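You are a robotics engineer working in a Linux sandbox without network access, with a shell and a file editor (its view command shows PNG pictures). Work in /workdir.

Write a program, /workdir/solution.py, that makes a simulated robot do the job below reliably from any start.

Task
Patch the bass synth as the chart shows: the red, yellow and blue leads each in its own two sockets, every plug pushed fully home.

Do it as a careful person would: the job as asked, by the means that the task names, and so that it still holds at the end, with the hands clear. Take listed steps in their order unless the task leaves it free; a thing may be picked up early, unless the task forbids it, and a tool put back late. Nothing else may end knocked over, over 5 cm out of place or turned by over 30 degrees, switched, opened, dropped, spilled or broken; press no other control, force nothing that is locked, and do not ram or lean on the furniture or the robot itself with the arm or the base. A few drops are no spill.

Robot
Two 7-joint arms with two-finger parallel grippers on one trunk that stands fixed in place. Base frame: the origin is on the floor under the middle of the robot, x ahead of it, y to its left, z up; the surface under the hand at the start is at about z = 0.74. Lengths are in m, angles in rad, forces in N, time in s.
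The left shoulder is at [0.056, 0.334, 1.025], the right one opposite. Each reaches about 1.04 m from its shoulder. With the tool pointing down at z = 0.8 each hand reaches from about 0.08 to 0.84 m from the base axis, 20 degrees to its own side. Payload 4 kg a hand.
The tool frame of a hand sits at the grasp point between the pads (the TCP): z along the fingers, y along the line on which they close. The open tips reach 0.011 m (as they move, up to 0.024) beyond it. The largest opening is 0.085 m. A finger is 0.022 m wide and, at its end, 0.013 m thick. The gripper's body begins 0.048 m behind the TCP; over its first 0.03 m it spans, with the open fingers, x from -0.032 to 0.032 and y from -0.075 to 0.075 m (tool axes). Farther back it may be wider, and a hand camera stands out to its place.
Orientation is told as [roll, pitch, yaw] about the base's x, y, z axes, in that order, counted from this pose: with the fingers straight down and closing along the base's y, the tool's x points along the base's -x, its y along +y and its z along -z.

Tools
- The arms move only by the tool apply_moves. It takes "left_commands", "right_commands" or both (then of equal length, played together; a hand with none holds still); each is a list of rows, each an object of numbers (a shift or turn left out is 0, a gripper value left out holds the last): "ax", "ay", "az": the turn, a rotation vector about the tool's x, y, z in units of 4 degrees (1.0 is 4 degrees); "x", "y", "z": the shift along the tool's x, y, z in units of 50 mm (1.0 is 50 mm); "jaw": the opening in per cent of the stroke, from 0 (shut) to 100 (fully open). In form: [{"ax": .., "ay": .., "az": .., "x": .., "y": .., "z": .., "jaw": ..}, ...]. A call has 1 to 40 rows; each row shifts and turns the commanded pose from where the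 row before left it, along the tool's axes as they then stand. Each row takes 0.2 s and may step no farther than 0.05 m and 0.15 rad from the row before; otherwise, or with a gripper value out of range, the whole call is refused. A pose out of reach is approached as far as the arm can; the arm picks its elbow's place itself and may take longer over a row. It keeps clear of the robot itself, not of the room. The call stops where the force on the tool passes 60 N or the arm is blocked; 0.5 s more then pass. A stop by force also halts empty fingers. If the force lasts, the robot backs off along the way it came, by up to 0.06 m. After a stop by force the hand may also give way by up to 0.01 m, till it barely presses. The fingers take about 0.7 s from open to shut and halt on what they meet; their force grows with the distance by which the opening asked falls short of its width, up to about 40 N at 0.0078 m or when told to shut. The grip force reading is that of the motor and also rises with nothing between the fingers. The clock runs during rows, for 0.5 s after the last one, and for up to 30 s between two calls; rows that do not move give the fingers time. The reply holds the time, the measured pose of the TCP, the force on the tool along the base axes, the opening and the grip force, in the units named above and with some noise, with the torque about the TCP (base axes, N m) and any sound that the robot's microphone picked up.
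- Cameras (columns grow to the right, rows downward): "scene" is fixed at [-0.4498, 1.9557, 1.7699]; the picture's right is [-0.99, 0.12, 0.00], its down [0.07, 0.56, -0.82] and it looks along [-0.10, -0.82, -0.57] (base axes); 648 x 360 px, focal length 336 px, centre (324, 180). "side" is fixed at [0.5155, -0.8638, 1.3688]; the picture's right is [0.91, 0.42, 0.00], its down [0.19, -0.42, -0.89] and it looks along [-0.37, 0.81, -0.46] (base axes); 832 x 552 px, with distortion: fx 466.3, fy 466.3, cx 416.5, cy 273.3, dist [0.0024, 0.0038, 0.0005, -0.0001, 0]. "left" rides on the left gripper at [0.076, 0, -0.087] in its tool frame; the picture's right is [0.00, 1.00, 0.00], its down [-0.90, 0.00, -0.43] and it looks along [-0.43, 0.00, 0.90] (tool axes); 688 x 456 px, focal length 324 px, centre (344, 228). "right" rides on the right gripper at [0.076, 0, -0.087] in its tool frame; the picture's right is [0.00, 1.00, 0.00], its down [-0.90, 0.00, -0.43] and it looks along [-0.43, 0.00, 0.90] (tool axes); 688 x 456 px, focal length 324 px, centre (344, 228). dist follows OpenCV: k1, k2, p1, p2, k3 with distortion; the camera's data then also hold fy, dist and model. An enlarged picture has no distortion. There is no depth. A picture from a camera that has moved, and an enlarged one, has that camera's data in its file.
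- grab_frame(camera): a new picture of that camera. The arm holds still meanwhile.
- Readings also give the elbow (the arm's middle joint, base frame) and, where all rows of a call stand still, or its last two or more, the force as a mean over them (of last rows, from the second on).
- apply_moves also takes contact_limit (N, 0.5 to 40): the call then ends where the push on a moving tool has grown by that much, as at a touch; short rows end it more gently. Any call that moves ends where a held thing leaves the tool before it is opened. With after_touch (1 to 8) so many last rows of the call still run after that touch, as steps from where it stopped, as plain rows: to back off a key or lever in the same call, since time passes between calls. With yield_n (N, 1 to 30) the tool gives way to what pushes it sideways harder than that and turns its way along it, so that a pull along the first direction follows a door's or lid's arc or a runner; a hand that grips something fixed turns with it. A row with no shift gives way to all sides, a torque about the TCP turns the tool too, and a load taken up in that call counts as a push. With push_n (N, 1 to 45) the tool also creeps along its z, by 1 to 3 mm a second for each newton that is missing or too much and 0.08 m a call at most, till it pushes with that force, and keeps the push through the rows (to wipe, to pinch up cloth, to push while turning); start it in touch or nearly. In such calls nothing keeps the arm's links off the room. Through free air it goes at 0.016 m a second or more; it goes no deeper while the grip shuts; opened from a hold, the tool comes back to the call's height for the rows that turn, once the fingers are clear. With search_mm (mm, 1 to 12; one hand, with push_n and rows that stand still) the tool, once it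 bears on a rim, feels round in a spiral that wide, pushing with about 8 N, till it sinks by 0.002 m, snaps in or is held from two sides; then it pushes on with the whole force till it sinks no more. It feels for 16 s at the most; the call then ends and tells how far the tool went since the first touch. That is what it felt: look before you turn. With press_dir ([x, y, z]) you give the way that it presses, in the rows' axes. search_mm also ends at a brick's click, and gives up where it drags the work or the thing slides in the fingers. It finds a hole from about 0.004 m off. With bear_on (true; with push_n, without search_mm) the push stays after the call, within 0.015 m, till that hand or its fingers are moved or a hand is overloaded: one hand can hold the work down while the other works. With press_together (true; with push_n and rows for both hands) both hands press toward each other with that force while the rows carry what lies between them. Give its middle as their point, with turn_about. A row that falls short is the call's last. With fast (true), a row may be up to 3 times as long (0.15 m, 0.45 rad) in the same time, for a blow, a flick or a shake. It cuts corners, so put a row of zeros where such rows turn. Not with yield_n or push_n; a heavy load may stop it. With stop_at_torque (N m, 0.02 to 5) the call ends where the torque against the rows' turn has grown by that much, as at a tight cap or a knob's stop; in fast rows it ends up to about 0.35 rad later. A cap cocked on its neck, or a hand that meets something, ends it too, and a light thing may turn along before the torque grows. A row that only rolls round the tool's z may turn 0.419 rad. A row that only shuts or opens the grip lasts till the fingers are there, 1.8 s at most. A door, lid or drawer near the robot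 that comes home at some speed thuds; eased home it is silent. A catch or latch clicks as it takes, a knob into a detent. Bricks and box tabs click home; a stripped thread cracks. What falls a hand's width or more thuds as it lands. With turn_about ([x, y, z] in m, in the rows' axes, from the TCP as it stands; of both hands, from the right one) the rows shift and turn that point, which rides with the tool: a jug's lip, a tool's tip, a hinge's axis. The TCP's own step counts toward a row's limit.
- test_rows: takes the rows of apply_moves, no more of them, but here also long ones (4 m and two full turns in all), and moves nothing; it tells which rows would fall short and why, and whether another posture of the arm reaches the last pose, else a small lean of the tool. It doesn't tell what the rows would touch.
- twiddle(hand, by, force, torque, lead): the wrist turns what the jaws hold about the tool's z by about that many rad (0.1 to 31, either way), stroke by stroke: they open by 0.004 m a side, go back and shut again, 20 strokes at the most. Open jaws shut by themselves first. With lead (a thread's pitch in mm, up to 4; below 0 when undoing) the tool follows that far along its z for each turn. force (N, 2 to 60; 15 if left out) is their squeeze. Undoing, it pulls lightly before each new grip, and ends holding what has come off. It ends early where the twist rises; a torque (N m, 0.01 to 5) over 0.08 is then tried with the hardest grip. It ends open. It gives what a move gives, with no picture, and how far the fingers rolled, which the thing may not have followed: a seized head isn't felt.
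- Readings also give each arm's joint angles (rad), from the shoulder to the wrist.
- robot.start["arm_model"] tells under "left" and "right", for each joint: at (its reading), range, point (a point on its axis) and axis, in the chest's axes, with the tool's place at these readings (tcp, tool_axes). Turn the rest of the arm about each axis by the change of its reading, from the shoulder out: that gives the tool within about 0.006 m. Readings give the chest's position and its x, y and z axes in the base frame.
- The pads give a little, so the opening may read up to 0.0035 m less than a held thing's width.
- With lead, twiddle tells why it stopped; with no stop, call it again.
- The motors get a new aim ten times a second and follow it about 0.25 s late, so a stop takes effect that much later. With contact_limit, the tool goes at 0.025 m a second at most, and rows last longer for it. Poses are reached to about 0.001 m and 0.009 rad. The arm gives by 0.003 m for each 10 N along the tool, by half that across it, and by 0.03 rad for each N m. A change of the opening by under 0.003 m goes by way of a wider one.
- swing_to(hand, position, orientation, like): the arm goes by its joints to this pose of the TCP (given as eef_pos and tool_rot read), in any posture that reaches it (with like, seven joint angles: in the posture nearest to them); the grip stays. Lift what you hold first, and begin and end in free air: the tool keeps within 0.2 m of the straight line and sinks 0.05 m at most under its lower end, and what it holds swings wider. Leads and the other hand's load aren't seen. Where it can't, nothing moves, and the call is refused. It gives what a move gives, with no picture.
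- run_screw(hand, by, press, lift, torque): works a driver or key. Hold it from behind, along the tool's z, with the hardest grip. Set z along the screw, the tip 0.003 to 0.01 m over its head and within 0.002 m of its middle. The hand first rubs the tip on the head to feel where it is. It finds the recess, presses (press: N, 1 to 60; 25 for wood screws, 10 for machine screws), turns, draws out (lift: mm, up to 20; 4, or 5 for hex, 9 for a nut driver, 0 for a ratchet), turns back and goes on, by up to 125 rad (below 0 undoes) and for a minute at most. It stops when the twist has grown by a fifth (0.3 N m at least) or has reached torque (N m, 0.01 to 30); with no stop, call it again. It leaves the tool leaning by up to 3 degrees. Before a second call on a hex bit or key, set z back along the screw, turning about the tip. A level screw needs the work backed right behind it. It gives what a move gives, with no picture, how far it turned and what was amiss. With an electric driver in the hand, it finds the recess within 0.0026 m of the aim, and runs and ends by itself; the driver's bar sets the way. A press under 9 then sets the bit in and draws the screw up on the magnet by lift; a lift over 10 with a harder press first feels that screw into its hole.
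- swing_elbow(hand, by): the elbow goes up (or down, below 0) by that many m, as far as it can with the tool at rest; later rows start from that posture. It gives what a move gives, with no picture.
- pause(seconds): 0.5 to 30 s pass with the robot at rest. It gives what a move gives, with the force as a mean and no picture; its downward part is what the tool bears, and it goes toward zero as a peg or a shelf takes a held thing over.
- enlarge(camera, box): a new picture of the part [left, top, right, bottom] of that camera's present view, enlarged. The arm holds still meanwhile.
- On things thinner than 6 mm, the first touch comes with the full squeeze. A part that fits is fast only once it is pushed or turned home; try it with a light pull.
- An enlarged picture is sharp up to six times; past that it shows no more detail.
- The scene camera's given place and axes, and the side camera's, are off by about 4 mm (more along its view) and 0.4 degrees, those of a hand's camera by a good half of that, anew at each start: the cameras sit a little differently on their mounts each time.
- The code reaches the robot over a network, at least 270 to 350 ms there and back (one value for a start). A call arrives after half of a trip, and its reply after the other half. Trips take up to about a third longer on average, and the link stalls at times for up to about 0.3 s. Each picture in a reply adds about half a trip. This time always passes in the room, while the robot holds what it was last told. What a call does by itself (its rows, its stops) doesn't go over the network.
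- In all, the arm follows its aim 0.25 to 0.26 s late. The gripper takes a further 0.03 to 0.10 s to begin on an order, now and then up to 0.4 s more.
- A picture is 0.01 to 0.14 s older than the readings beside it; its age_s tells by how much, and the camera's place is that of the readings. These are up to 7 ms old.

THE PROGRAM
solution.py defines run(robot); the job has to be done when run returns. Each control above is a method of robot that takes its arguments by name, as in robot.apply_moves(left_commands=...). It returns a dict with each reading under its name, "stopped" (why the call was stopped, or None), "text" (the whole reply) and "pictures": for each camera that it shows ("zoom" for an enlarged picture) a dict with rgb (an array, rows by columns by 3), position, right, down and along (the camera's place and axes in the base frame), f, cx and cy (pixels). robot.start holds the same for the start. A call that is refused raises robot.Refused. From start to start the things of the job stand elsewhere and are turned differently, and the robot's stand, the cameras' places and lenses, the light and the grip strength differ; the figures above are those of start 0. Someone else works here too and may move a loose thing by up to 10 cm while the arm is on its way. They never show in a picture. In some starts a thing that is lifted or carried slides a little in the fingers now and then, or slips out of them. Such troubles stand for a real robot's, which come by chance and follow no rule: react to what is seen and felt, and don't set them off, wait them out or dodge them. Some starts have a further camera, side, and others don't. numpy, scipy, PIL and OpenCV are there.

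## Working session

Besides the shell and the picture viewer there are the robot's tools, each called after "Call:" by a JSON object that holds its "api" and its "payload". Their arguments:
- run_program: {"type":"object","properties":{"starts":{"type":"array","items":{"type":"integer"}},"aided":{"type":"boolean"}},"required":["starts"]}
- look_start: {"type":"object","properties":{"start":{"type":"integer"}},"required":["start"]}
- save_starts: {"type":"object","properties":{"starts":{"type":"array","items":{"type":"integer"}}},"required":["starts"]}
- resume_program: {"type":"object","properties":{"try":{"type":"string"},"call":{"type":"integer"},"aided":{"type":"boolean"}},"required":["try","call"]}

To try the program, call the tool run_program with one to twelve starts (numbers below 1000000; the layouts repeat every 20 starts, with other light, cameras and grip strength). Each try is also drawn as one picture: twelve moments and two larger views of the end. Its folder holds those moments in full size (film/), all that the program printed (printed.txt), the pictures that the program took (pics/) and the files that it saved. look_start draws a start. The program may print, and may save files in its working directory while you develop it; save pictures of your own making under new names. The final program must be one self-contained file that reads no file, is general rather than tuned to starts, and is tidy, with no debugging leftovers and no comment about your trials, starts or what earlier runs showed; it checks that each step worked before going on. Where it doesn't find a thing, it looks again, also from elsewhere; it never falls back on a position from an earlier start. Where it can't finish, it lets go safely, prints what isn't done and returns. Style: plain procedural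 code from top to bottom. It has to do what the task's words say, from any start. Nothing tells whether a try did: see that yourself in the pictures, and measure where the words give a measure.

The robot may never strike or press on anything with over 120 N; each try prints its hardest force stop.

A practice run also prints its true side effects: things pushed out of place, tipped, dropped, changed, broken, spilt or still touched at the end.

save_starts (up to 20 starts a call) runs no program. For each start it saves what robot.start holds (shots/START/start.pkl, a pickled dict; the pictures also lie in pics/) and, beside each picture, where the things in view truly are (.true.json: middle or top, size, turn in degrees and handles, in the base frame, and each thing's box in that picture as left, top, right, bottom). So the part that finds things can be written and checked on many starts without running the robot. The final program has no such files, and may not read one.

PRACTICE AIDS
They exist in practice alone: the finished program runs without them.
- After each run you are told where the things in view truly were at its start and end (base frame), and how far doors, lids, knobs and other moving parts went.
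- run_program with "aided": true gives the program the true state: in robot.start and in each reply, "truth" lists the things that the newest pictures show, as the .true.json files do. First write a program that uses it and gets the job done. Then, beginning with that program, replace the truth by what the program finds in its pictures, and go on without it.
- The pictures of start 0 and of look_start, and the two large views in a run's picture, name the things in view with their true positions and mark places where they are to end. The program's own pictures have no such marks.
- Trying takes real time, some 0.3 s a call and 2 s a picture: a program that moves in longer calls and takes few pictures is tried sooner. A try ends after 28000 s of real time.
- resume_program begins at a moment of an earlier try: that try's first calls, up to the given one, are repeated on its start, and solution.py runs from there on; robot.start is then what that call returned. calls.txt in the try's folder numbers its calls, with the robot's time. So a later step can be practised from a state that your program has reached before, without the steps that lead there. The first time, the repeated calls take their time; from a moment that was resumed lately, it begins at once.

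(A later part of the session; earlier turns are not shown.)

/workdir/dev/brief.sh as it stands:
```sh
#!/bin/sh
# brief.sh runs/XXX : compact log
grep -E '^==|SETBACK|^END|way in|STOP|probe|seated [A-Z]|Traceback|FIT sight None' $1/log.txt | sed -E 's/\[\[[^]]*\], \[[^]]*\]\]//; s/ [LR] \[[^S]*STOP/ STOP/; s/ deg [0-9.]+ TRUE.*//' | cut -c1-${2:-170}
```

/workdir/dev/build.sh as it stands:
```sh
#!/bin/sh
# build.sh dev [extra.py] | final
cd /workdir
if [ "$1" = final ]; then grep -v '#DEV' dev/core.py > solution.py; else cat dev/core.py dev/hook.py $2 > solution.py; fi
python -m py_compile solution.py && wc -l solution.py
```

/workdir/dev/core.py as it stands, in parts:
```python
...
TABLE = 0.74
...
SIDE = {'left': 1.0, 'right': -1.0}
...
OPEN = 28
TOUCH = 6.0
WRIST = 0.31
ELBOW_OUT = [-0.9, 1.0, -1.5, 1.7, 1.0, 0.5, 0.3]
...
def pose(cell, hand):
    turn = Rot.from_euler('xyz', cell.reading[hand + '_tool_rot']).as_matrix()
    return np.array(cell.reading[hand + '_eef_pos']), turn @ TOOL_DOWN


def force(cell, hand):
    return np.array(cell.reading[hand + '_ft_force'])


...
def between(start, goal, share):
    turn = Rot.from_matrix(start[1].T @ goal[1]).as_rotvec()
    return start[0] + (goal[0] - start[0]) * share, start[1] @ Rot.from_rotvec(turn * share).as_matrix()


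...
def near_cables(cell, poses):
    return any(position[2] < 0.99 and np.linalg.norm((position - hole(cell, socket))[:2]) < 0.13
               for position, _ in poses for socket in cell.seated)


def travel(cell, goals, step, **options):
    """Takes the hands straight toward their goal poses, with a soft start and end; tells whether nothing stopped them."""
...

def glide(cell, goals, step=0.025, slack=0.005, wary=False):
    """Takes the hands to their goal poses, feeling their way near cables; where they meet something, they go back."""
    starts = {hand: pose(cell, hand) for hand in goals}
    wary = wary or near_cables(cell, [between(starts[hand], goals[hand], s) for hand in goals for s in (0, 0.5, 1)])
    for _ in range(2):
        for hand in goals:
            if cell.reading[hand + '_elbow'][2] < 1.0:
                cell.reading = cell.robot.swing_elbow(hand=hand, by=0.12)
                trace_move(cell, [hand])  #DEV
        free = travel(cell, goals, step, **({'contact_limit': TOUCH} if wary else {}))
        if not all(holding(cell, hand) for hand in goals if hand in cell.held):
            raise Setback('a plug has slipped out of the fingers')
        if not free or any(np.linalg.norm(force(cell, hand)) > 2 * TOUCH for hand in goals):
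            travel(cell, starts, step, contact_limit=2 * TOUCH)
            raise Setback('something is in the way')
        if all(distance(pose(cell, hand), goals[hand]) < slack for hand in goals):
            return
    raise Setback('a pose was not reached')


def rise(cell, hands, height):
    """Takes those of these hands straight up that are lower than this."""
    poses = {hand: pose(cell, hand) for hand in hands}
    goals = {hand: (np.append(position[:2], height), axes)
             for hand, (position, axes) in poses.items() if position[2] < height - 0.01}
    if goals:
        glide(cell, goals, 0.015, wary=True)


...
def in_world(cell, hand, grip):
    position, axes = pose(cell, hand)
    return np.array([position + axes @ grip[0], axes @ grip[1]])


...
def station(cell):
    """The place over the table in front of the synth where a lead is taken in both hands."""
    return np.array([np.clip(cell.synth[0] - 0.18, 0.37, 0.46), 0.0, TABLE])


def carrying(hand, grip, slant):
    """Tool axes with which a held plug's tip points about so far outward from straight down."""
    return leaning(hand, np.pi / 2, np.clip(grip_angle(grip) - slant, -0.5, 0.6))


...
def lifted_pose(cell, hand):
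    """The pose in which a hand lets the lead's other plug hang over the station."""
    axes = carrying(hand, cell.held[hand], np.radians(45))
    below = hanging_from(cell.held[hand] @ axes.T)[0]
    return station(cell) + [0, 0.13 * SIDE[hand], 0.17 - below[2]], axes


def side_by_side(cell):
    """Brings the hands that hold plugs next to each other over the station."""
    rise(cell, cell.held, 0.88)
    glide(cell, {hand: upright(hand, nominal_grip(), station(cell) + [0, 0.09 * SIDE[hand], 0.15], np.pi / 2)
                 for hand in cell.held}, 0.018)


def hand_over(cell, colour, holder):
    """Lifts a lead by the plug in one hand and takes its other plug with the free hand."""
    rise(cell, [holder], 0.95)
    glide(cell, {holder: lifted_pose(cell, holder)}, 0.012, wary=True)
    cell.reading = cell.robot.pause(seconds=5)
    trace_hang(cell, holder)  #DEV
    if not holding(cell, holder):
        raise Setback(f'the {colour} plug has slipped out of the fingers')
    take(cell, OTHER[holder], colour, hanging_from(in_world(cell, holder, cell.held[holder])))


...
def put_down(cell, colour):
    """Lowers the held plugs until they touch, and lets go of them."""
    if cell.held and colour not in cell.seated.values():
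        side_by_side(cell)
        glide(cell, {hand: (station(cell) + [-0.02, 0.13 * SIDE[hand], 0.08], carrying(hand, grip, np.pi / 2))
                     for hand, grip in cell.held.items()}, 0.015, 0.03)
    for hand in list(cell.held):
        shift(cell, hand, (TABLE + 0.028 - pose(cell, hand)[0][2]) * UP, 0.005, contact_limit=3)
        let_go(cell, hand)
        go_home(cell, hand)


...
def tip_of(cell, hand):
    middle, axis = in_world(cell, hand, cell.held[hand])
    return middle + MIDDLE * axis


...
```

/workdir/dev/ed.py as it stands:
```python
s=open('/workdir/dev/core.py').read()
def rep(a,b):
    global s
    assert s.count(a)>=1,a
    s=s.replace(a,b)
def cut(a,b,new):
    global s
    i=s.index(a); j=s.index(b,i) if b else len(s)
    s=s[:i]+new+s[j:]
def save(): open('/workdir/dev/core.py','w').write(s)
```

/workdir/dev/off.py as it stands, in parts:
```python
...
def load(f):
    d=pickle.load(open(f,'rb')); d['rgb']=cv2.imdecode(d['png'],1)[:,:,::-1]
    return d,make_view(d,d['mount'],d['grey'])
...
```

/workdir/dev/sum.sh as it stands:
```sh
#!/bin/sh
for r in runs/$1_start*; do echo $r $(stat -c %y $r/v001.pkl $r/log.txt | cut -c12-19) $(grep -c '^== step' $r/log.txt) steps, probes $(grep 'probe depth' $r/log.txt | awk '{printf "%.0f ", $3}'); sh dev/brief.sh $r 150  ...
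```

```bash
cd /workdir && python - <<'EOF'
from PIL import Image
a=Image.open('shots/19/pics/000_left.png'); b=Image.open('shots/19/pics/000_right.png'); c=Image.open('shots/19/pics/000_side.png')
W=a.width+b.width
im=Image.new('RGB',(W,a.height+c.height))
im.paste(a,(0,0)); im.paste(b,(a.width,0)); im.paste(c,(0,a.height))
im.save('/tmp/l19.png')
EOF
ls runs/018_start8179/pics | head -30
```

```text
000_left.json
000_left.png
000_right.json
000_right.png
000_scene.json
000_scene.png
000_side.json
000_side.png
006_right.json
006_right.png
009_zoom.json
009_zoom.png
011_zoom.json
011_zoom.png
014_zoom.json
014_zoom.png
019_zoom.json
019_zoom.png
022_zoom.json
022_zoom.png
024_zoom.json
024_zoom.png
027_zoom.json
027_zoom.png
032_left.json
032_left.png
033_right.json
033_right.png
039_zoom.json
039_zoom.png
```

View /tmp/l19.png

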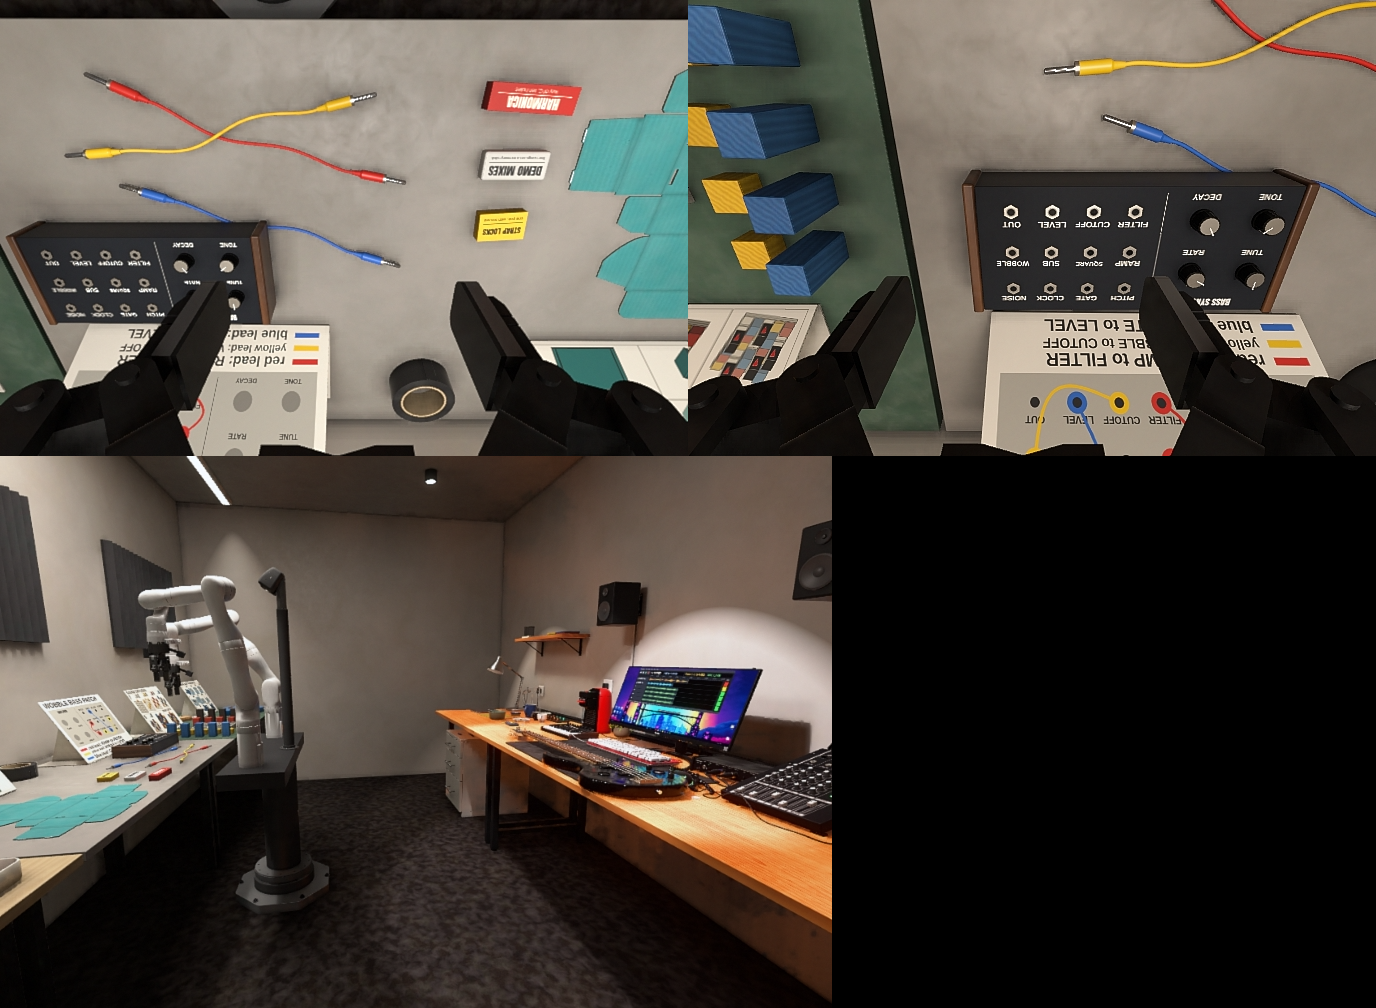

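```bash
cd /workdir && grep -n -E '^==|hand_over|SETBACK' runs/014_start19/log.txt | sed -E 's/ q\[[^]]*\]//g' | cut -c1-220 | head -20; echo; sed -n 36,60p runs/018_start8179/calls.txt | cut -c1-200; python - <<'EOF'
import json
for t in json.load(open('shots/19/pics/000_left.true.json')) if isinstance(json.load(open('shots/19/pics/000_left.true.json')),list) else json.load(open('shots/19/pics/000_left.true.json')).get('things'):
    print({k:v for k,v in t.items() if k in('name','centre','yaw','size')})
EOF
```

```text
50:~99.7 #40 glide<rise<hand_over L [0.5898, 0.2351, 0.9466] F[0.2, -3.6, -6.9] o0.0131 e1.27 
51:~105.1 #41 glide<hand_over<next_step L [0.4267, 0.1249, 1.1151] F[0.2, 1.0, -0.4] o0.0128 e1.36 
52:~110.8 #43 set_jaw<take<hand_over R [0.4208, -0.3613, 1.0372] F[1.7, -0.6, -0.3] o0.0237 e1.11 
79:~147.1 #65 glide<hand_over<next_step R [0.4271, -0.1258, 1.1083] F[-0.2, -0.1, -0.3] o0.0128 e1.33 
80:~151.9 #67 set_jaw<take<hand_over L [0.4272, 0.1368, 0.9463] F[0.6, -0.1, -0.5] o0.0234 e1.11 
201:~286.1 #154 glide<rise<hand_over R [0.4301, -0.108, 0.9489] F[0.1, 0.5, -0.5] o0.0128 e1.31 
202:~291.2 #155 glide<hand_over<next_step R [0.426, -0.1255, 1.1122] F[0.5, -0.2, 0.4] o0.0128 e1.40 
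203:~296.0 #157 set_jaw<take<hand_over L [0.4199, 0.3609, 1.038] F[0.9, 0.6, 0.7] o0.0239 e1.15 
325:~429.6 #245 glide<rise<hand_over L [0.4589, 0.2324, 0.9504] F[0.0, 0.2, -0.9] o0.0129 e1.34 
326:~434.8 #246 glide<hand_over<next_step L [0.4256, 0.1239, 1.112] F[0.1, 0.7, -0.3] o0.0129 e1.38 
327:~439.6 #248 set_jaw<take<hand_over R [0.4209, -0.3617, 1.0381] F[0.0, 0.1, 0.4] o0.0238 e1.23 

36 96.2 s apply_moves
37 98.5 s apply_moves
38 99.6 s apply_moves
39 100.9 s apply_moves
40 103.7 s apply_moves
41 106.1 s apply_moves
42 106.5 s grab_frame
43 111.2 s apply_moves
44 114.0 s apply_moves
45 114.3 s grab_frame
46 119.2 s apply_moves
47 121.5 s apply_moves
48 124.3 s apply_moves
49 126.5 s apply_moves
50 127.6 s apply_moves
51 128.7 s apply_moves
52 129.0 s grab_frame
53 134.5 s apply_moves
54 137.4 s apply_moves
55 137.7 s grab_frame
56 142.9 s apply_moves
57 145.6 s apply_moves
58 146.7 s apply_moves
59 149.6 s apply_moves
60 152.0 s apply_moves
{'name': 'patch lead', 'centre': [0.416, 0.088, 0.743]}
{'name': 'patch plug', 'centre': [0.464, 0.258, 0.747], 'size': [0.013, 0.013, 0.078], 'yaw': 169.0}
{'name': 'patch plug', 'centre': [0.349, -0.075, 0.747], 'size': [0.013, 0.013, 0.078], 'yaw': -24.0}
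{'name': 'patch lead', 'centre': [0.405, 0.041, 0.745]}
{'name': 'patch plug', 'centre': [0.365, 0.212, 0.746], 'size': [0.013, 0.013, 0.078], 'yaw': 14.0}
{'name': 'patch plug', 'centre': [0.432, -0.132, 0.746], 'size': [0.013, 0.013, 0.078], 'yaw': -175.0}
{'name': 'patch lead', 'centre': [0.543, 0.094, 0.743]}
{'name': 'patch plug', 'centre': [0.598, 0.262, 0.747], 'size': [0.013, 0.013, 0.078], 'yaw': 162.0}
{'name': 'patch plug', 'centre': [0.488, -0.073, 0.747], 'size': [0.013, 0.013, 0.078], 'yaw': -18.0}
{'name': 'bass synth decay knob', 'centre': [0.569, -0.012, 0.806]}
{'name': 'bass synth', 'centre': [0.609, -0.077, 0.769], 'size': [0.344, 0.156, 0.058], 'yaw': -90.0}
{'name': 'bass synth rate knob', 'centre': [0.631, -0.011, 0.805]}
{'name': 'bass synth tone knob', 'centre': [0.568, 0.05, 0.806]}
{'name': 'bass synth tune knob', 'centre': [0.63, 0.051, 0.806]}
{'name': 'diffuser block', 'centre': [0.484, -0.427, 0.78], 'size': [0.038, 0.038, 0.08], 'yaw': -92.0}
{'name': 'diffuser block', 'centre': [0.556, -0.425, 0.78], 'size': [0.038, 0.038, 0.08], 'yaw': -93.0}
```

```bash
cd /workdir && cp dev/core.py dev/core_v4.py && python - <<'EOF'
exec(open('dev/ed.py').read())
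rep('''TOUCH = 6.0
''','''TOUCH, TUG = 6.0, 12.0
''')
rep('''def glide(cell, goals, step=0.025, slack=0.005, wary=False):
    """Takes the hands to their goal poses, feeling their way near cables; where they meet something, they go back."""
    starts = {hand: pose(cell, hand) for hand in goals}
    wary = wary or near_cables(cell, [between(starts[hand], goals[hand], s) for hand in goals for s in (0, 0.5, 1)])
''','''def glide(cell, goals, step=0.025, slack=0.005, limit=None):
    """Takes the hands to their goal poses, feeling their way near cables; where they meet something, they go back."""
    starts = {hand: pose(cell, hand) for hand in goals}
    if not limit and near_cables(cell, [between(starts[hand], goals[hand], s) for hand in goals for s in (0, 0.5, 1)]):
        limit = TOUCH
''')
rep('''        free = travel(cell, goals, step, **({'contact_limit': TOUCH} if wary else {}))
''','''        free = travel(cell, goals, step, **({'contact_limit': limit} if limit else {}))
''')
rep('''def rise(cell, hands, height):''','''def rise(cell, hands, height, limit=TOUCH):''')
rep('''        glide(cell, goals, 0.015, wary=True)
''','''        glide(cell, goals, 0.015, limit=limit)
''')
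rep('''    """Lifts a lead by the plug in one hand and takes its other plug with the free hand."""
    rise(cell, [holder], 0.95)
    glide(cell, {holder: lifted_pose(cell, holder)}, 0.012, wary=True)
''','''    """Lifts a lead by the plug in one hand and takes its other plug with the free hand.

    The pull is steep and firm enough to draw a cable from under the synth's edge without dragging the synth along.
    """
    rise(cell, [holder], 0.95, TUG)
    glide(cell, {holder: lifted_pose(cell, holder)}, 0.012, limit=TUG)
''')
rep('''    """Lowers the held plugs until they touch, and lets go of them."""
    if cell.held and colour not in cell.seated.values():
        side_by_side(cell)
        glide(cell, {hand: (station(cell) + [-0.02, 0.13 * SIDE[hand], 0.08], carrying(hand, grip, np.pi / 2))
                     for hand, grip in cell.held.items()}, 0.015, 0.03)
''','''    """Lowers the held plugs until they touch, at the station if the lead comes along, and lets go of them."""
    if cell.held and colour not in cell.seated.values():
        try:
            side_by_side(cell)
            glide(cell, {hand: (station(cell) + [-0.02, 0.13 * SIDE[hand], 0.08], carrying(hand, grip, np.pi / 2))
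                         for hand, grip in cell.held.items()}, 0.015, 0.03, TOUCH)
        except Setback:
            cell.mistaken += [tip_of(cell, hand) for hand in cell.held]
''')
save()
EOF
grep -n "mistaken" dev/core.py
```

```text
811:                   if all(np.linalg.norm(plug[0] - place) > 0.02 for place in cell.mistaken)
816:    cell.mistaken.clear()
905:    cell.mistaken.append(guess[0])
1003:            cell.mistaken += [tip_of(cell, hand) for hand in cell.held]
1331:        mistaken=[], failed=[])  # Places where no plug could be taken, and ways to a socket that did not work.
```

```bash
cd /workdir && python - <<'EOF'
exec(open('dev/ed.py').read())
rep('''            cell.mistaken += [tip_of(cell, hand) for hand in cell.held]
''','''            cell.mistaken += [np.append(in_world(cell, hand, grip)[0, :2], TABLE) for hand, grip in cell.held.items()]
''')
rep('''np.linalg.norm(force(cell, hand)) > 2 * TOUCH for''','''np.linalg.norm(force(cell, hand)) > TUG for''')
rep('''contact_limit=2 * TOUCH)''','''contact_limit=TUG)''')
save()
EOF
grep -n "TUG\|wary" dev/core.py; sh dev/build.sh dev
```

```text
51:TOUCH, TUG = 6.0, 12.0
455:        if not free or any(np.linalg.norm(force(cell, hand)) > TUG for hand in goals):
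456:            travel(cell, starts, step, contact_limit=TUG)
977:    rise(cell, [holder], 0.95, TUG)
978:    glide(cell, {holder: lifted_pose(cell, holder)}, 0.012, limit=TUG)
1436 solution.py
```

Call:
{"api": "run_program", "payload": {"starts": [39,59,79,99], "aided": true}}

```text
start 39: the program ran to its end; ended at 1044 s after 510 calls; force stops 0; side effects: none; picture: runs/023_start39/film.png
truly, at the start (base frame, m): patch lead middle [0.416, 0.088, 0.743]; patch plug middle [0.464, 0.258, 0.747], turned 169.0 degrees; patch plug middle [0.349, -0.075, 0.747], turned -24.0 degrees; patch lead middle [0.405, 0.041, 0.745]; patch plug middle [0.365, 0.212, 0.746], turned 14.0 degrees; patch plug middle [0.432, -0.132, 0.746], turned -175.0 degrees; patch lead middle [0.543, 0.094, 0.743]; patch plug middle [0.598, 0.262, 0.747], turned 162.0 degrees; patch plug middle [0.488, -0.073, 0.747], turned -18.0 degrees; diffuser block middle [0.484, -0.427, 0.78], turned -92.0 degrees; diffuser block middle [0.556, -0.425, 0.78], turned -93.0 degrees; diffuser block middle [0.412, -0.426, 0.78], turned -92.0 degrees; bass synth middle [0.609, -0.077, 0.769], turned -90.0 degrees; bass synth decay knob middle [0.569, -0.012, 0.806], turned to 120.0 degrees (shut 0.0, open 300.0); bass synth tone knob middle [0.568, 0.05, 0.806], turned to 200.0 degrees (shut 0.0, open 300.0); diffuser block middle [0.628, -0.43, 0.78], turned -94.0 degrees
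truly, at the end (base frame, m): patch lead middle [0.587, -0.072, 0.91]; patch plug middle [0.611, -0.068, 0.807], turned 93.0 degrees; patch plug middle [0.565, -0.066, 0.807], turned 19.0 degrees; patch lead middle [0.594, -0.158, 0.906]; patch plug middle [0.563, -0.106, 0.807], turned 129.0 degrees; patch plug middle [0.605, -0.191, 0.807], turned 58.0 degrees; patch lead middle [0.625, -0.153, 0.888]; patch plug middle [0.655, -0.111, 0.807], turned 151.0 degrees; patch plug middle [0.561, -0.148, 0.807], turned 88.0 degrees; diffuser block middle [0.412, -0.426, 0.78], turned -92.0 degrees; diffuser block middle [0.484, -0.427, 0.78], turned -92.0 degrees; diffuser block middle [0.34, -0.427, 0.78], turned -86.0 degrees; diffuser block middle [0.556, -0.425, 0.78], turned -93.0 degrees; demo tin middle [0.445, 0.44, 0.748], turned -90.0 degrees; harmonica box middle [0.36, 0.44, 0.751], turned -93.0 degrees; diffuser block middle [0.412, -0.505, 0.755], turned -90.0 degrees
truly, parts that move: bass synth decay knob turns from 0 (shut) to 300 (open) degrees: 120 at the start, 120 to 120 on the way, 120 at the end; bass synth tone knob turns from 0 (shut) to 300 (open) degrees: 200 at the start, 200 to 200 on the way, 200 at the end; bass synth rate knob turns from 0 (shut) to 300 (open) degrees: 90 at the start, 90 to 90 on the way, 90 at the end; bass synth tune knob turns from 0 (shut) to 300 (open) degrees: 150 at the start, 150 to 150 on the way, 150 at the end
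blue lead: the blue plug could not be taken
blue lead: the blue plug could not be taken
blue lead: the blue plug could not be taken
All three leads are patched.

start 59: the program ran to its end; ended at 792 s after 366 calls; force stops 0; side effects: none; picture: runs/023_start59/film.png
truly, at the start (base frame, m): patch lead middle [0.416, 0.088, 0.743]; patch plug middle [0.464, 0.258, 0.747], turned 169.0 degrees; patch plug middle [0.349, -0.075, 0.747], turned -24.0 degrees; patch lead middle [0.405, 0.041, 0.745]; patch plug middle [0.365, 0.212, 0.746], turned 14.0 degrees; patch plug middle [0.432, -0.132, 0.746], turned -175.0 degrees; patch lead middle [0.543, 0.094, 0.743]; patch plug middle [0.598, 0.262, 0.747], turned 162.0 degrees; patch plug middle [0.488, -0.073, 0.747], turned -18.0 degrees; bass synth tone knob middle [0.568, 0.05, 0.806], turned to 200.0 degrees (shut 0.0, open 300.0); bass synth tune knob middle [0.63, 0.051, 0.806], turned to 150.0 degrees (shut 0.0, open 300.0); bass synth decay knob middle [0.569, -0.012, 0.806], turned to 120.0 degrees (shut 0.0, open 300.0); bass synth rate knob middle [0.631, -0.011, 0.805], turned to 90.0 degrees (shut 0.0, open 300.0); bass synth middle [0.609, -0.077, 0.769], turned -90.0 degrees; strap lock box middle [0.535, 0.44, 0.749], turned -86.0 degrees; demo tin middle [0.445, 0.44, 0.748], turned -90.0 degrees
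truly, at the end (base frame, m): patch lead middle [0.597, -0.072, 0.909]; patch plug middle [0.623, -0.067, 0.807], turned 87.0 degrees; patch plug middle [0.577, -0.061, 0.807], turned -1.0 degrees; patch lead middle [0.594, -0.137, 0.906]; patch plug middle [0.572, -0.102, 0.807], turned 86.0 degrees; patch plug middle [0.608, -0.189, 0.807], turned 90.0 degrees; patch lead middle [0.604, -0.118, 0.845]; patch plug middle [0.663, -0.113, 0.807], turned 131.0 degrees; patch plug middle [0.567, -0.143, 0.807], turned 76.0 degrees; diffuser block middle [0.412, -0.426, 0.78], turned -92.0 degrees; diffuser block middle [0.484, -0.427, 0.78], turned -92.0 degrees; diffuser block middle [0.34, -0.427, 0.78], turned -86.0 degrees; diffuser block middle [0.556, -0.425, 0.78], turned -93.0 degrees; demo tin middle [0.445, 0.44, 0.748], turned -90.0 degrees; harmonica box middle [0.36, 0.44, 0.751], turned -93.0 degrees; diffuser block middle [0.412, -0.505, 0.755], turned -90.0 degrees
truly, parts that move: bass synth tone knob turns from 0 (shut) to 300 (open) degrees: 200 at the start, 200 to 200 on the way, 200 at the end; bass synth tune knob turns from 0 (shut) to 300 (open) degrees: 150 at the start, 150 to 150 on the way, 150 at the end; bass synth decay knob turns from 0 (shut) to 300 (open) degrees: 120 at the start, 120 to 120 on the way, 120 at the end; bass synth rate knob turns from 0 (shut) to 300 (open) degrees: 90 at the start, 90 to 90 on the way, 90 at the end
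blue lead: something is in the way
blue lead: the blue plug has slid in the fingers
All three leads are patched.

start 79: the program ran to its end; ended at 720 s after 355 calls; force stops 0; side effects: none; picture: runs/023_start79/film.png
truly, at the start (base frame, m): patch lead middle [0.416, 0.088, 0.743]; patch plug middle [0.464, 0.258, 0.747], turned 169.0 degrees; patch plug middle [0.349, -0.075, 0.747], turned -24.0 degrees; patch lead middle [0.405, 0.041, 0.745]; patch plug middle [0.365, 0.212, 0.746], turned 14.0 degrees; patch plug middle [0.432, -0.132, 0.746], turned -175.0 degrees; patch lead middle [0.543, 0.094, 0.743]; patch plug middle [0.598, 0.262, 0.747], turned 162.0 degrees; patch plug middle [0.488, -0.073, 0.747], turned -18.0 degrees; bass synth decay knob middle [0.569, -0.012, 0.806], turned to 120.0 degrees (shut 0.0, open 300.0); bass synth middle [0.609, -0.078, 0.769], turned -90.0 degrees; bass synth rate knob middle [0.631, -0.012, 0.805], turned to 90.0 degrees (shut 0.0, open 300.0); bass synth tone knob middle [0.568, 0.05, 0.806], turned to 200.0 degrees (shut 0.0, open 300.0); bass synth tune knob middle [0.63, 0.05, 0.806], turned to 150.0 degrees (shut 0.0, open 300.0); diffuser block middle [0.484, -0.427, 0.78], turned -92.0 degrees; diffuser block middle [0.556, -0.425, 0.78], turned -93.0 degrees
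truly, at the end (base frame, m): patch lead middle [0.582, -0.068, 0.909]; patch plug middle [0.608, -0.061, 0.807], turned 90.0 degrees; patch plug middle [0.562, -0.059, 0.807], turned 11.0 degrees; patch lead middle [0.585, -0.135, 0.907]; patch plug middle [0.56, -0.1, 0.807], turned 85.0 degrees; patch plug middle [0.601, -0.184, 0.807], turned 90.0 degrees; patch lead middle [0.602, -0.122, 0.898]; patch plug middle [0.651, -0.105, 0.807], turned -126.0 degrees; patch plug middle [0.557, -0.141, 0.807], turned 62.0 degrees; diffuser block middle [0.412, -0.426, 0.78], turned -92.0 degrees; diffuser block middle [0.484, -0.427, 0.78], turned -92.0 degrees; diffuser block middle [0.34, -0.427, 0.78], turned -86.0 degrees; diffuser block middle [0.556, -0.425, 0.78], turned -93.0 degrees; demo tin middle [0.445, 0.44, 0.748], turned -90.0 degrees; harmonica box middle [0.36, 0.44, 0.751], turned -93.0 degrees; diffuser block middle [0.412, -0.506, 0.755], turned -90.0 degrees
truly, parts that move: bass synth decay knob turns from 0 (shut) to 300 (open) degrees: 120 at the start, 120 to 120 on the way, 120 at the end; bass synth rate knob turns from 0 (shut) to 300 (open) degrees: 90 at the start, 90 to 90 on the way, 90 at the end; bass synth tone knob turns from 0 (shut) to 300 (open) degrees: 200 at the start, 200 to 200 on the way, 200 at the end; bass synth tune knob turns from 0 (shut) to 300 (open) degrees: 150 at the start, 150 to 150 on the way, 150 at the end
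blue lead: a plug has slipped out of the fingers
blue lead: the sockets are not where they were
All three leads are patched.

start 99: the program ran to its end; ended at 1004 s after 470 calls; force stops 0; side effects: none; picture: runs/023_start99/film.png
truly, at the start (base frame, m): patch lead middle [0.416, 0.088, 0.743]; patch plug middle [0.464, 0.258, 0.747], turned 169.0 degrees; patch plug middle [0.349, -0.075, 0.747], turned -24.0 degrees; patch lead middle [0.405, 0.041, 0.745]; patch plug middle [0.365, 0.212, 0.746], turned 14.0 degrees; patch plug middle [0.432, -0.132, 0.746], turned -175.0 degrees; patch lead middle [0.543, 0.094, 0.743]; patch plug middle [0.598, 0.262, 0.747], turned 162.0 degrees; patch plug middle [0.488, -0.073, 0.747], turned -18.0 degrees; bass synth tone knob middle [0.568, 0.05, 0.806], turned to 200.0 degrees (shut 0.0, open 300.0); bass synth tune knob middle [0.63, 0.051, 0.806], turned to 150.0 degrees (shut 0.0, open 300.0); bass synth decay knob middle [0.569, -0.012, 0.806], turned to 120.0 degrees (shut 0.0, open 300.0); bass synth rate knob middle [0.631, -0.011, 0.805], turned to 90.0 degrees (shut 0.0, open 300.0); diffuser block middle [0.484, -0.427, 0.78], turned -92.0 degrees; diffuser block middle [0.412, -0.426, 0.78], turned -92.0 degrees; diffuser block middle [0.556, -0.425, 0.78], turned -93.0 degrees
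truly, at the end (base frame, m): patch lead middle [0.592, -0.07, 0.91]; patch plug middle [0.618, -0.067, 0.807], turned 91.0 degrees; patch plug middle [0.572, -0.062, 0.807], turned 15.0 degrees; patch lead middle [0.588, -0.146, 0.908]; patch plug middle [0.568, -0.103, 0.807], turned 80.0 degrees; patch plug middle [0.605, -0.19, 0.807], turned 91.0 degrees; patch lead middle [0.623, -0.146, 0.9]; patch plug middle [0.564, -0.144, 0.807], turned 124.0 degrees; patch plug middle [0.659, -0.112, 0.807], turned 99.0 degrees; diffuser block middle [0.412, -0.426, 0.78], turned -92.0 degrees; diffuser block middle [0.484, -0.427, 0.78], turned -92.0 degrees; diffuser block middle [0.34, -0.427, 0.78], turned -86.0 degrees; diffuser block middle [0.556, -0.425, 0.78], turned -93.0 degrees; demo tin middle [0.445, 0.44, 0.748], turned -90.0 degrees; harmonica box middle [0.36, 0.44, 0.751], turned -93.0 degrees; diffuser block middle [0.412, -0.505, 0.755], turned -90.0 degrees
truly, parts that move: bass synth tone knob turns from 0 (shut) to 300 (open) degrees: 200 at the start, 200 to 200 on the way, 200 at the end; bass synth tune knob turns from 0 (shut) to 300 (open) degrees: 150 at the start, 150 to 150 on the way, 150 at the end; bass synth decay knob turns from 0 (shut) to 300 (open) degrees: 120 at the start, 120 to 120 on the way, 120 at the end; bass synth rate knob turns from 0 (shut) to 300 (open) degrees: 90 at the start, 90 to 90 on the way, 90 at the end
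blue lead: the sockets are not where they were
All three leads are patched.
```

```bash
cd /workdir; sh dev/sum.sh 023; for s in 39 59 79 99; do echo "--- $s"; grep -E '^==|hand_over|SETBACK|^synth|FIT sight|FIT last' runs/023_start$s/log.txt | sed -E 's/ q\[[^]]*\]//g; s/, /,/g' | cut -c1-210 | awk '/^== .* yellow/{exit} {print}' | head -60; done
```

```text
runs/023_start39 14:25:43 14:59:48 16 steps, probes 12 12 12 12 11 11
      1  FIT sight None
      3 SETBACK blue the blue plug could not be taken
      1 ~389.1 #204 shift<put_down<recover STOP stopped in row 11 (left hand): the force on the tool changed by as much as was asked; the commanded pose now l
runs/023_start59 14:25:44 14:50:19 16 steps, probes 12 11 12 11 10 13
      1 ~110.2 #40 travel<glide<rise STOP stopped in row 13 (left hand): the force on the tool changed by as much as was asked; the commanded pose now l
      1 SETBACK blue something is in the way
      1 SETBACK blue the blue plug has slid in the fingers
runs/023_start79 14:25:44 14:48:09 15 steps, probes 11 12 12 12 12 13
      1 ~111.6 #41 travel<glide<hand_over STOP stopped in row 12 (left hand): the held thing left the tool; the commanded pose is now the measured one heard: 
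      1 SETBACK blue a plug has slipped out of the fingers
      1 SETBACK blue the sockets are not where they were
runs/023_start99 14:25:42 14:57:09 18 steps, probes 12 15 12 11 11 13 13 13
      1 SETBACK blue the sockets are not where they were
--- 39
synth [0.6114,-0.0812,0.7978,0.0008] [611.4,-81.2,-0.2,0.8] (0,12)
== step #22 t=69 blue held () unfit () seated () doubtful ()
 FIT sight 1.000 [[0.5948,0.2499,0.7463],[0.312,0.9501,-0.0015]] d [-1.2,0.1,-0.1] deg 11.502 TRUE err [0.9,0.2,-0.7] tilt 89.916 90
 FIT last look 1.000 [[0.5948,0.25,0.7468],[0.3102,0.9507,0.0011]] d [0.0,0.1,0.5] deg 0.185 TRUE err [0.8,0.3,-0.2] tilt 89.935 90
== step #39 t=102 blue held (left) unfit () seated () doubtful ()
~124.9 #42 travel<glide<hand_over L [0.4287,0.1317,1.1629] F[-0.1,-0.3,0.0] o0.0128 e1.38 
~132.4 #44 set_jaw<take<hand_over R [0.4203,-0.3595,1.0383] F[0.0,0.4,-0.1] o0.0236 e1.11 
 FIT sight 1.000 [[0.4405,0.0364,0.8842],[-0.2656,-0.5712,-0.7766]] d [11.9,-5.8,-29.6] deg 39.046 TRUE err [1.1,-1.0,1.1] tilt 39.046 39
 FIT sight 1.000 [[0.4407,0.0366,0.8837],[-0.2607,-0.5556,-0.7896]] d [0.2,0.1,-0.4] deg 1.198 TRUE err [1.3,-0.7,0.5] tilt 37.855 39
 FIT last look 1.000 [[0.4399,0.037,0.8822],[-0.2607,-0.5737,-0.7765]] d [-0.8,0.5,-1.5] deg 1.280 TRUE err [0.5,-0.4,-0.9] tilt 39.060 39
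 FIT sight 0.864 [[0.4397,0.0415,0.8735],[-0.2682,-0.5434,-0.7955]] d [-1.0,5.0,-10.2] deg 0.884 TRUE err [0.2,2.5,-9.8] tilt 37.301 39
 FIT last look 1.000 [[0.4395,0.0428,0.8767],[-0.2761,-0.589,-0.7595]] d [-0.2,1.3,3.2] deg 3.359 TRUE err [0.9,-1.8,-5.1] tilt 40.581 38
 FIT sight None
 FIT sight 1.000 [[0.4404,0.0385,0.8831],[-0.2651,-0.5573,-0.7868]] d [0.7,-3.0,9.5] deg 0.953 TRUE err [2.0,-0.8,-0.1] tilt 38.110 39
 FIT last look 1.000 [[0.4398,0.0408,0.8811],[-0.2661,-0.5688,-0.7782]] d [-0.6,2.3,-2.0] deg 0.827 TRUE err [0.3,-1.6,-1.0] tilt 38.905 39
SETBACK blue the blue plug could not be taken
synth [0.6151,-0.07,0.7984,-0.0594] [7.3,8.8,-0.3,-62.2] (0,12)
== step #90 t=198 blue held (left) unfit () seated () doubtful ()
~200.9 #91 travel<glide<hand_over L [0.4349,0.13,1.1597] F[-0.7,-0.5,0.1] o0.0128 e1.38 
~207.9 #93 set_jaw<take<hand_over R [0.4235,-0.3608,1.0373] F[-0.1,-0.5,0.5] o0.024 e1.10 
 FIT sight 1.000 [[0.4463,0.0367,0.8801],[-0.2682,-0.5608,-0.7833]] d [11.4,-3.5,-30.9] deg 38.440 TRUE err [1.8,-0.6,-0.1] tilt 38.440 39
 FIT sight 1.000 [[0.4464,0.0364,0.8798],[-0.2636,-0.55,-0.7924]] d [0.2,-0.3,-0.3] deg 0.854 TRUE err [2.0,-0.8,-0.5] tilt 37.586 39
 FIT last look 1.000 [[0.4457,0.0366,0.8785],[-0.2643,-0.5707,-0.7775]] d [-0.7,0.2,-1.3] deg 1.463 TRUE err [1.3,-0.8,-1.6] tilt 38.972 39
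 FIT sight 0.864 [[0.4458,0.0396,0.8701],[-0.2637,-0.5379,-0.8007]] d [-0.7,3.2,-9.7] deg 0.841 TRUE err [0.3,2.6,-9.3] tilt 36.804 39
 FIT last look 1.000 [[0.4462,0.0371,0.8739],[-0.2696,-0.601,-0.7524]] d [0.4,-2.4,3.8] deg 4.565 TRUE err [0.7,-0.7,-4.9] tilt 41.201 39
 FIT sight 1.000 [[0.4475,0.0367,0.8804],[-0.2558,-0.5461,-0.7977]] d [1.7,-2.8,10.3] deg 0.674 TRUE err [2.1,-0.4,1.0] tilt 37.085 39
 FIT last look 1.000 [[0.4465,0.0373,0.8787],[-0.2606,-0.5672,-0.7813]] d [-0.9,0.6,-1.7] deg 1.560 TRUE err [1.1,-0.1,-0.5] tilt 38.623 39
 FIT sight 0.803 [[0.4459,0.0407,0.867],[-0.2622,-0.551,-0.7923]] d [-1.6,4.0,-13.4] deg 0.558 TRUE err [-0.5,2.5,-12.3] tilt 37.602 39
 FIT last look 1.000 [[0.4455,0.0378,0.8722],[-0.2775,-0.6145,-0.7385]] d [-0.4,-2.9,5.2] deg 4.851 TRUE err [-0.1,-0.1,-7.4] tilt 42.396 39
SETBACK blue the blue plug could not be taken
== step #149 t=291 blue held (left) unfit () seated () doubtful ()
~294.5 #150 travel<glide<hand_over L [0.4349,0.1293,1.1583] F[0.6,-1.2,-1.5] o0.0128 e1.37 
~301.6 #152 set_jaw<take<hand_over R [0.4205,-0.3592,1.0406] F[-0.1,1.0,0.0] o0.024 e1.10 
 FIT sight 0.998 [[0.4466,0.0368,0.8803],[-0.263,-0.5436,-0.7971]] d [11.8,-2.4,-29.1] deg 37.150 TRUE err [1.1,-0.2,0.9] tilt 37.150 39
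 FIT sight 1.000 [[0.4466,0.0355,0.8789],[-0.2614,-0.5477,-0.7948]] d [0.1,-1.3,-1.4] deg 0.284 TRUE err [1.2,-0.6,0.6] tilt 37.365 39
 FIT last look 1.000 [[0.4458,0.0363,0.8769],[-0.264,-0.5695,-0.7784]] d [-0.8,0.8,-2.0] deg 1.567 TRUE err [0.4,-0.1,-1.2] tilt 38.882 39
 FIT sight 0.864 [[0.446,0.0398,0.8653],[-0.2716,-0.5262,-0.8058]] d [-0.6,4.3,-13.6] deg 1.507 TRUE err [0.5,2.0,-9.2] tilt 36.311 39
 FIT last look 1.000 [[0.4463,0.0372,0.869],[-0.284,-0.5932,-0.7533]] d [0.2,-2.6,3.7] deg 4.929 TRUE err [0.6,-1.5,-4.8] tilt 41.121 39
 FIT sight 0.846 [[0.4442,0.0436,0.8536],[-0.2806,-0.5328,-0.7984]] d [-1.8,3.8,-11.8] deg 0.769 TRUE err [-1.5,5.6,-20.8] tilt 37.027 39
 FIT last look 0.985 [[0.4423,0.0383,0.8617],[-0.3032,-0.6434,-0.703]] d [-1.9,-5.3,8.1] deg 8.473 TRUE err [-1.7,-1.1,-11.5] tilt 45.335 39
 FIT sight 0.662 [[0.4393,0.0473,0.8329],[-0.1829,-0.3747,-0.9089]] d [-4.8,3.7,-20.7] deg 12.413 TRUE err [-5.0,11.4,-42.9] tilt 24.646 39
 FIT last look 0.041 [[0.437,0.0486,0.8335],[-0.193,-0.3774,-0.9057]] d [-2.3,1.3,0.6] deg 0.623 TRUE err [-7.5,12.7,-42.3] tilt 25.080 39
SETBACK blue the blue plug could not be taken
== step #210 t=408 blue held () unfit () seated () doubtful ()
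 FIT sight 1.000 [[0.4066,0.143,0.7473],[-0.2014,0.9793,-0.0193]] d [0.6,-0.6,0.9] deg 7.341 TRUE err [1.0,0.8,0.1] tilt 88.896 90
 FIT last look 1.000 [[0.4065,0.1432,0.7469],[-0.2015,0.9795,0.0028]] d [-0.1,0.2,-0.4] deg 1.263 TRUE err [0.9,0.9,-0.1] tilt 89.842 90
== step #227 t=439 blue held (left) unfit () seated () doubtful ()
~457.7 #229 travel<glide<hand_over L [0.4336,0.1306,1.1634] F[-0.4,-0.2,-0.3] o0.0128 e1.42 
~464.7 #231 set_jaw<take<hand_over R [0.4218,-0.3606,1.0391] F[-1.0,0.8,-0.8] o0.024 e1.09 
 FIT sight 1.000 [[0.4718,0.0396,0.9175],[-0.2212,-0.5793,-0.7845]] d [38.6,0.4,7.2] deg 38.323 TRUE err [0.9,-1.0,0.3] tilt 38.323 38
 FIT sight 1.000 [[0.472,0.0397,0.9175],[-0.2213,-0.5601,-0.7983]] d [0.2,0.1,0.0] deg 1.355 TRUE err [1.1,-0.6,0.1] tilt 37.031 38
 FIT last look 1.000 [[0.4711,0.0401,0.9158],[-0.218,-0.5741,-0.7892]] d [-0.9,0.4,-1.7] deg 0.978 TRUE err [0.3,-0.4,-1.5] tilt 37.890 38
== step #249 t=491 blue held (left,right) unfit () seated () doubtful ()
== step #285 t=555 blue held (right) unfit () seated (1) doubtful ()
--- 59
synth [0.6108,-0.0813,0.7966,0.0031] [610.8,-81.3,-1.4,3.1] (0,12)
== step #22 t=69 blue held () unfit () seated () doubtful ()
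 FIT sight 1.000 [[0.5947,0.2491,0.7476],[0.3109,0.9504,-0.0047]] d [-0.8,-0.9,1.1] deg 11.249 TRUE err [0.7,-0.6,0.5] tilt 89.730 90
 FIT last look 1.000 [[0.5948,0.249,0.7473],[0.311,0.9504,-0.0009]] d [0.1,-0.1,-0.3] deg 0.221 TRUE err [0.9,-0.7,0.2] tilt 89.950 90
== step #39 t=102 blue held (left) unfit () seated () doubtful ()
SETBACK blue something is in the way
synth [0.6281,-0.0672,0.7991,-0.1515] [20.1,12.0,0.6,-154.1] (0,12)
== step #47 t=123 blue held (left) unfit () seated () doubtful ()
~147.5 #50 travel<glide<hand_over L [0.448,0.1332,1.1612] F[0.1,0.3,-0.2] o0.0128 e1.36 
~148.8 #51 travel<glide<hand_over L [0.448,0.1293,1.158] F[-1.5,-0.4,-0.7] o0.0128 e1.36 
~156.4 #53 set_jaw<take<hand_over R [0.4198,-0.3614,1.0373] F[0.5,0.5,0.5] o0.0239 e1.11 
 FIT sight 1.000 [[0.4574,0.0748,0.8312],[-0.3656,-0.6325,-0.6828]] d [8.7,36.0,-79.7] deg 46.936 TRUE err [-0.4,-1.5,1.3] tilt 46.936 44
 FIT sight 1.000 [[0.4572,0.0759,0.8295],[-0.358,-0.5769,-0.7342]] d [-0.2,1.2,-1.7] deg 4.359 TRUE err [-0.4,0.4,-1.1] tilt 42.764 44
 FIT last look 1.000 [[0.4569,0.0756,0.8294],[-0.3602,-0.5937,-0.7196]] d [-0.3,-0.4,-0.1] deg 1.275 TRUE err [-0.8,-0.1,-1.0] tilt 43.977 44
== step #71 t=182 blue held (left,right) unfit () seated () doubtful ()
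SETBACK blue the blue plug has slid in the fingers
== step #87 t=212 blue held (left,right) unfit (left) seated () doubtful ()
== step #93 t=226 blue held (right) unfit () seated () doubtful ()
~227.2 #94 travel<glide<hand_over R [0.4452,-0.1299,1.1543] F[-0.1,0.4,-0.4] o0.0132 e1.40 
~234.2 #96 set_jaw<take<hand_over L [0.4455,0.1365,0.9908] F[-0.9,0.2,-0.1] o0.0238 e1.13 
 FIT sight 0.752 [[0.4185,-0.0821,0.9119],[-0.2286,-0.06,-0.9717]] d [-25.7,-41.8,1.8] deg 13.670 TRUE err [0.5,-2.9,-1.7] tilt 13.670 13
 FIT last look 1.000 [[0.4185,-0.0798,0.9125],[-0.2305,-0.0329,-0.9725]] d [0.0,2.3,0.6] deg 1.558 TRUE err [0.5,-0.2,-1.2] tilt 13.466 13
== step #109 t=253 blue held (right,left) unfit () seated () doubtful ()
== step #142 t=308 blue held (left) unfit () seated (10) doubtful ()
--- 79
synth [0.6076,-0.0784,0.796,0.009] [607.6,-78.4,-2.0,9.0] (0,12)
== step #22 t=67 blue held () unfit () seated () doubtful ()
 FIT sight 1.000 [[0.5935,0.25,0.7469],[0.3114,0.9503,0.0003]] d [-0.7,-0.6,0.4] deg 10.108 TRUE err [-0.4,0.3,-0.1] tilt 89.981 90
 FIT last look 0.997 [[0.5936,0.2505,0.7472],[0.3091,0.951,-0.004]] d [0.0,0.5,0.3] deg 0.283 TRUE err [-0.4,0.8,0.1] tilt 89.774 90
== step #39 t=97 blue held (left) unfit () seated () doubtful ()
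~111.6 #41 travel<glide<hand_over L [0.521,0.1921,1.0413] F[-0.5,-0.2,-0.2] o0.0 e1.32 STOP stopped in row 12 (left hand): the held thing left the tool; the commanded pose is now the measured one heard: thud
SETBACK blue a plug has slipped out of the fingers
synth [0.6151,-0.0687,0.7993,-0.0603] [8.5,10.5,1.4,-66.0] (0,12)
== step #45 t=119 blue held () unfit () seated () doubtful ()
 FIT sight 1.000 [[0.4522,0.3596,0.7529],[0.025,0.9791,0.202]] d [-0.9,0.3,6.5] deg 2.550 TRUE err [-0.5,0.3,0.5] tilt 78.348 103
 FIT last look 1.000 [[0.4522,0.3598,0.7529],[0.028,0.9768,0.2122]] d [0.1,0.2,0.0] deg 0.625 TRUE err [-0.4,0.5,0.7] tilt 77.749 103
== step #61 t=147 blue held (left) unfit () seated () doubtful ()
~168.3 #63 travel<glide<hand_over L [0.4343,0.1289,1.1539] F[-0.9,0.1,-1.3] o0.0128 e1.40 
~175.7 #65 set_jaw<take<hand_over R [0.4186,-0.3607,1.0388] F[0.1,0.8,-0.6] o0.0237 e1.11 
 FIT sight 1.000 [[0.4711,0.0428,0.9235],[-0.6749,-0.294,-0.6768]] d [37.6,3.9,15.4] deg 47.408 TRUE err [0.3,-0.1,0.7] tilt 47.408 43
 FIT sight 1.000 [[0.471,0.0422,0.9238],[-0.6396,-0.187,-0.7456]] d [-0.1,-0.5,0.3] deg 7.567 TRUE err [0.7,0.8,0.1] tilt 41.792 43
 FIT last look 1.000 [[0.4712,0.0424,0.9223],[-0.6525,-0.2105,-0.7279]] d [0.1,0.2,-1.5] deg 1.836 TRUE err [0.7,0.7,-1.2] tilt 43.286 43
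== step #83 t=200 blue held (left,right) unfit () seated () doubtful ()
SETBACK blue the sockets are not where they were
synth [0.6103,-0.0605,0.7996,-0.0486] [-4.8,8.2,1.7,11.7] (0,6)
== step #94 t=221 blue held (left,right) unfit () seated () doubtful ()
== step #129 t=278 blue held (right) unfit () seated (1) doubtful ()
--- 99
synth [0.6101,-0.0818,0.8037,0.0042] [610.1,-81.8,5.7,4.2] (0,12)
== step #22 t=67 blue held () unfit () seated () doubtful ()
 FIT sight 1.000 [[0.594,0.2489,0.747],[0.314,0.9494,0.0027]] d [-0.5,0.2,0.5] deg 7.353 TRUE err [0.1,-0.8,-0.0] tilt 89.848 90
 FIT last look 1.000 [[0.5943,0.2494,0.7469],[0.3121,0.95,-0.0073]] d [0.2,0.5,-0.1] deg 0.582 TRUE err [0.3,-0.3,-0.2] tilt 89.582 90
== step #39 t=98 blue held (left) unfit () seated () doubtful ()
~120.8 #42 travel<glide<hand_over L [0.4266,0.1294,1.1618] F[0.6,-0.3,0.1] o0.0126 e1.37 
~128.2 #44 set_jaw<take<hand_over R [0.42,-0.3613,1.0364] F[0.0,-0.2,0.6] o0.0234 e1.11 
 FIT sight 1.000 [[0.4263,0.0631,0.8307],[-0.2846,-0.5282,-0.8]] d [-0.3,22.7,-80.8] deg 36.870 TRUE err [0.6,1.2,-0.7] tilt 36.870 39
 FIT sight 1.000 [[0.4259,0.0626,0.831],[-0.2833,-0.5546,-0.7824]] d [-0.3,-0.5,0.3] deg 1.818 TRUE err [0.2,0.4,-0.1] tilt 38.517 39
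 FIT last look 0.777 [[0.4237,0.0702,0.8299],[-0.2854,-0.5213,-0.8042]] d [-2.3,7.6,-1.1] deg 2.281 TRUE err [-1.0,0.4,-0.5] tilt 36.466 39
 FIT sight 0.682 [[0.4206,0.0731,0.7911],[-0.2022,-0.3983,-0.8947]] d [-5.4,10.5,-40.0] deg 11.989 TRUE err [-6.1,10.9,-40.6] tilt 26.528 39
 FIT last look 0.372 [[0.4215,0.07,0.7918],[-0.2514,-0.3838,-0.8886]] d [1.0,-3.2,0.8] deg 2.962 TRUE err [-3.7,9.0,-40.7] tilt 27.307 39
 FIT sight 1.000 [[0.4257,0.0634,0.8308],[-0.2844,-0.5572,-0.7802]] d [5.2,-9.8,39.7] deg 12.197 TRUE err [0.0,0.1,-0.3] tilt 38.725 39
 FIT last look 1.000 [[0.4251,0.0636,0.8303],[-0.2829,-0.5637,-0.7761]] d [-0.6,0.2,-0.5] deg 0.446 TRUE err [-0.6,0.2,-0.8] tilt 39.098 39
== step #80 t=175 blue held (left,right) unfit () seated () doubtful ()
SETBACK blue the sockets are not where they were
synth [0.619,-0.0681,0.7989,-0.1003] [12.1,11.9,0.7,-101.8] (0,5)
== step #92 t=198 blue held (left,right) unfit () seated () doubtful ()
== step #115 t=239 blue held (left) unfit () seated (10) doubtful (10)
 FIT last look 0.618 [[0.5635,-0.1442,0.8381],[0.0129,0.001,-0.9999]] d [-0.7,-0.1,1.3] deg 0.742 TRUE err [-0.4,0.8,-0.9] tilt 0.742 1
== step #143 t=298 blue held (left) unfit () seated (10) doubtful ()
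== step #177 t=357 blue held () unfit () seated (10) doubtful ()
 FIT last look 1.000 [[0.5641,-0.1448,0.8209],[0.0008,0.0047,-1.0]] d [0.0,0.0,0.5] deg 0.275 TRUE err [0.2,0.3,0.9] tilt 0.275 0
== step #192 t=408 blue held (left) unfit () seated () doubtful ()
~423.4 #193 travel<glide<hand_over L [0.4393,0.1303,1.1545] F[-0.9,-0.7,-0.4] o0.0128 e1.38 
~430.2 #195 set_jaw<take<hand_over R [0.4201,-0.3603,1.0373] F[0.5,-0.3,0.4] o0.0239 e1.23 
 FIT sight 1.000 [[0.4451,0.0624,0.9214],[-0.1303,-0.2334,-0.9636]] d [5.5,22.2,11.7] deg 15.505 TRUE err [0.4,1.3,-1.1] tilt 15.505 17
 FIT last look 1.000 [[0.4444,0.0622,0.9216],[-0.1269,-0.2596,-0.9574]] d [-0.7,-0.1,0.2] deg 1.552 TRUE err [-0.2,0.9,-0.8] tilt 16.793 17
== step #208 t=449 blue held (left,right) unfit () seated () doubtful ()
== step #239 t=502 blue held (left) unfit () seated (10) doubtful ()
```

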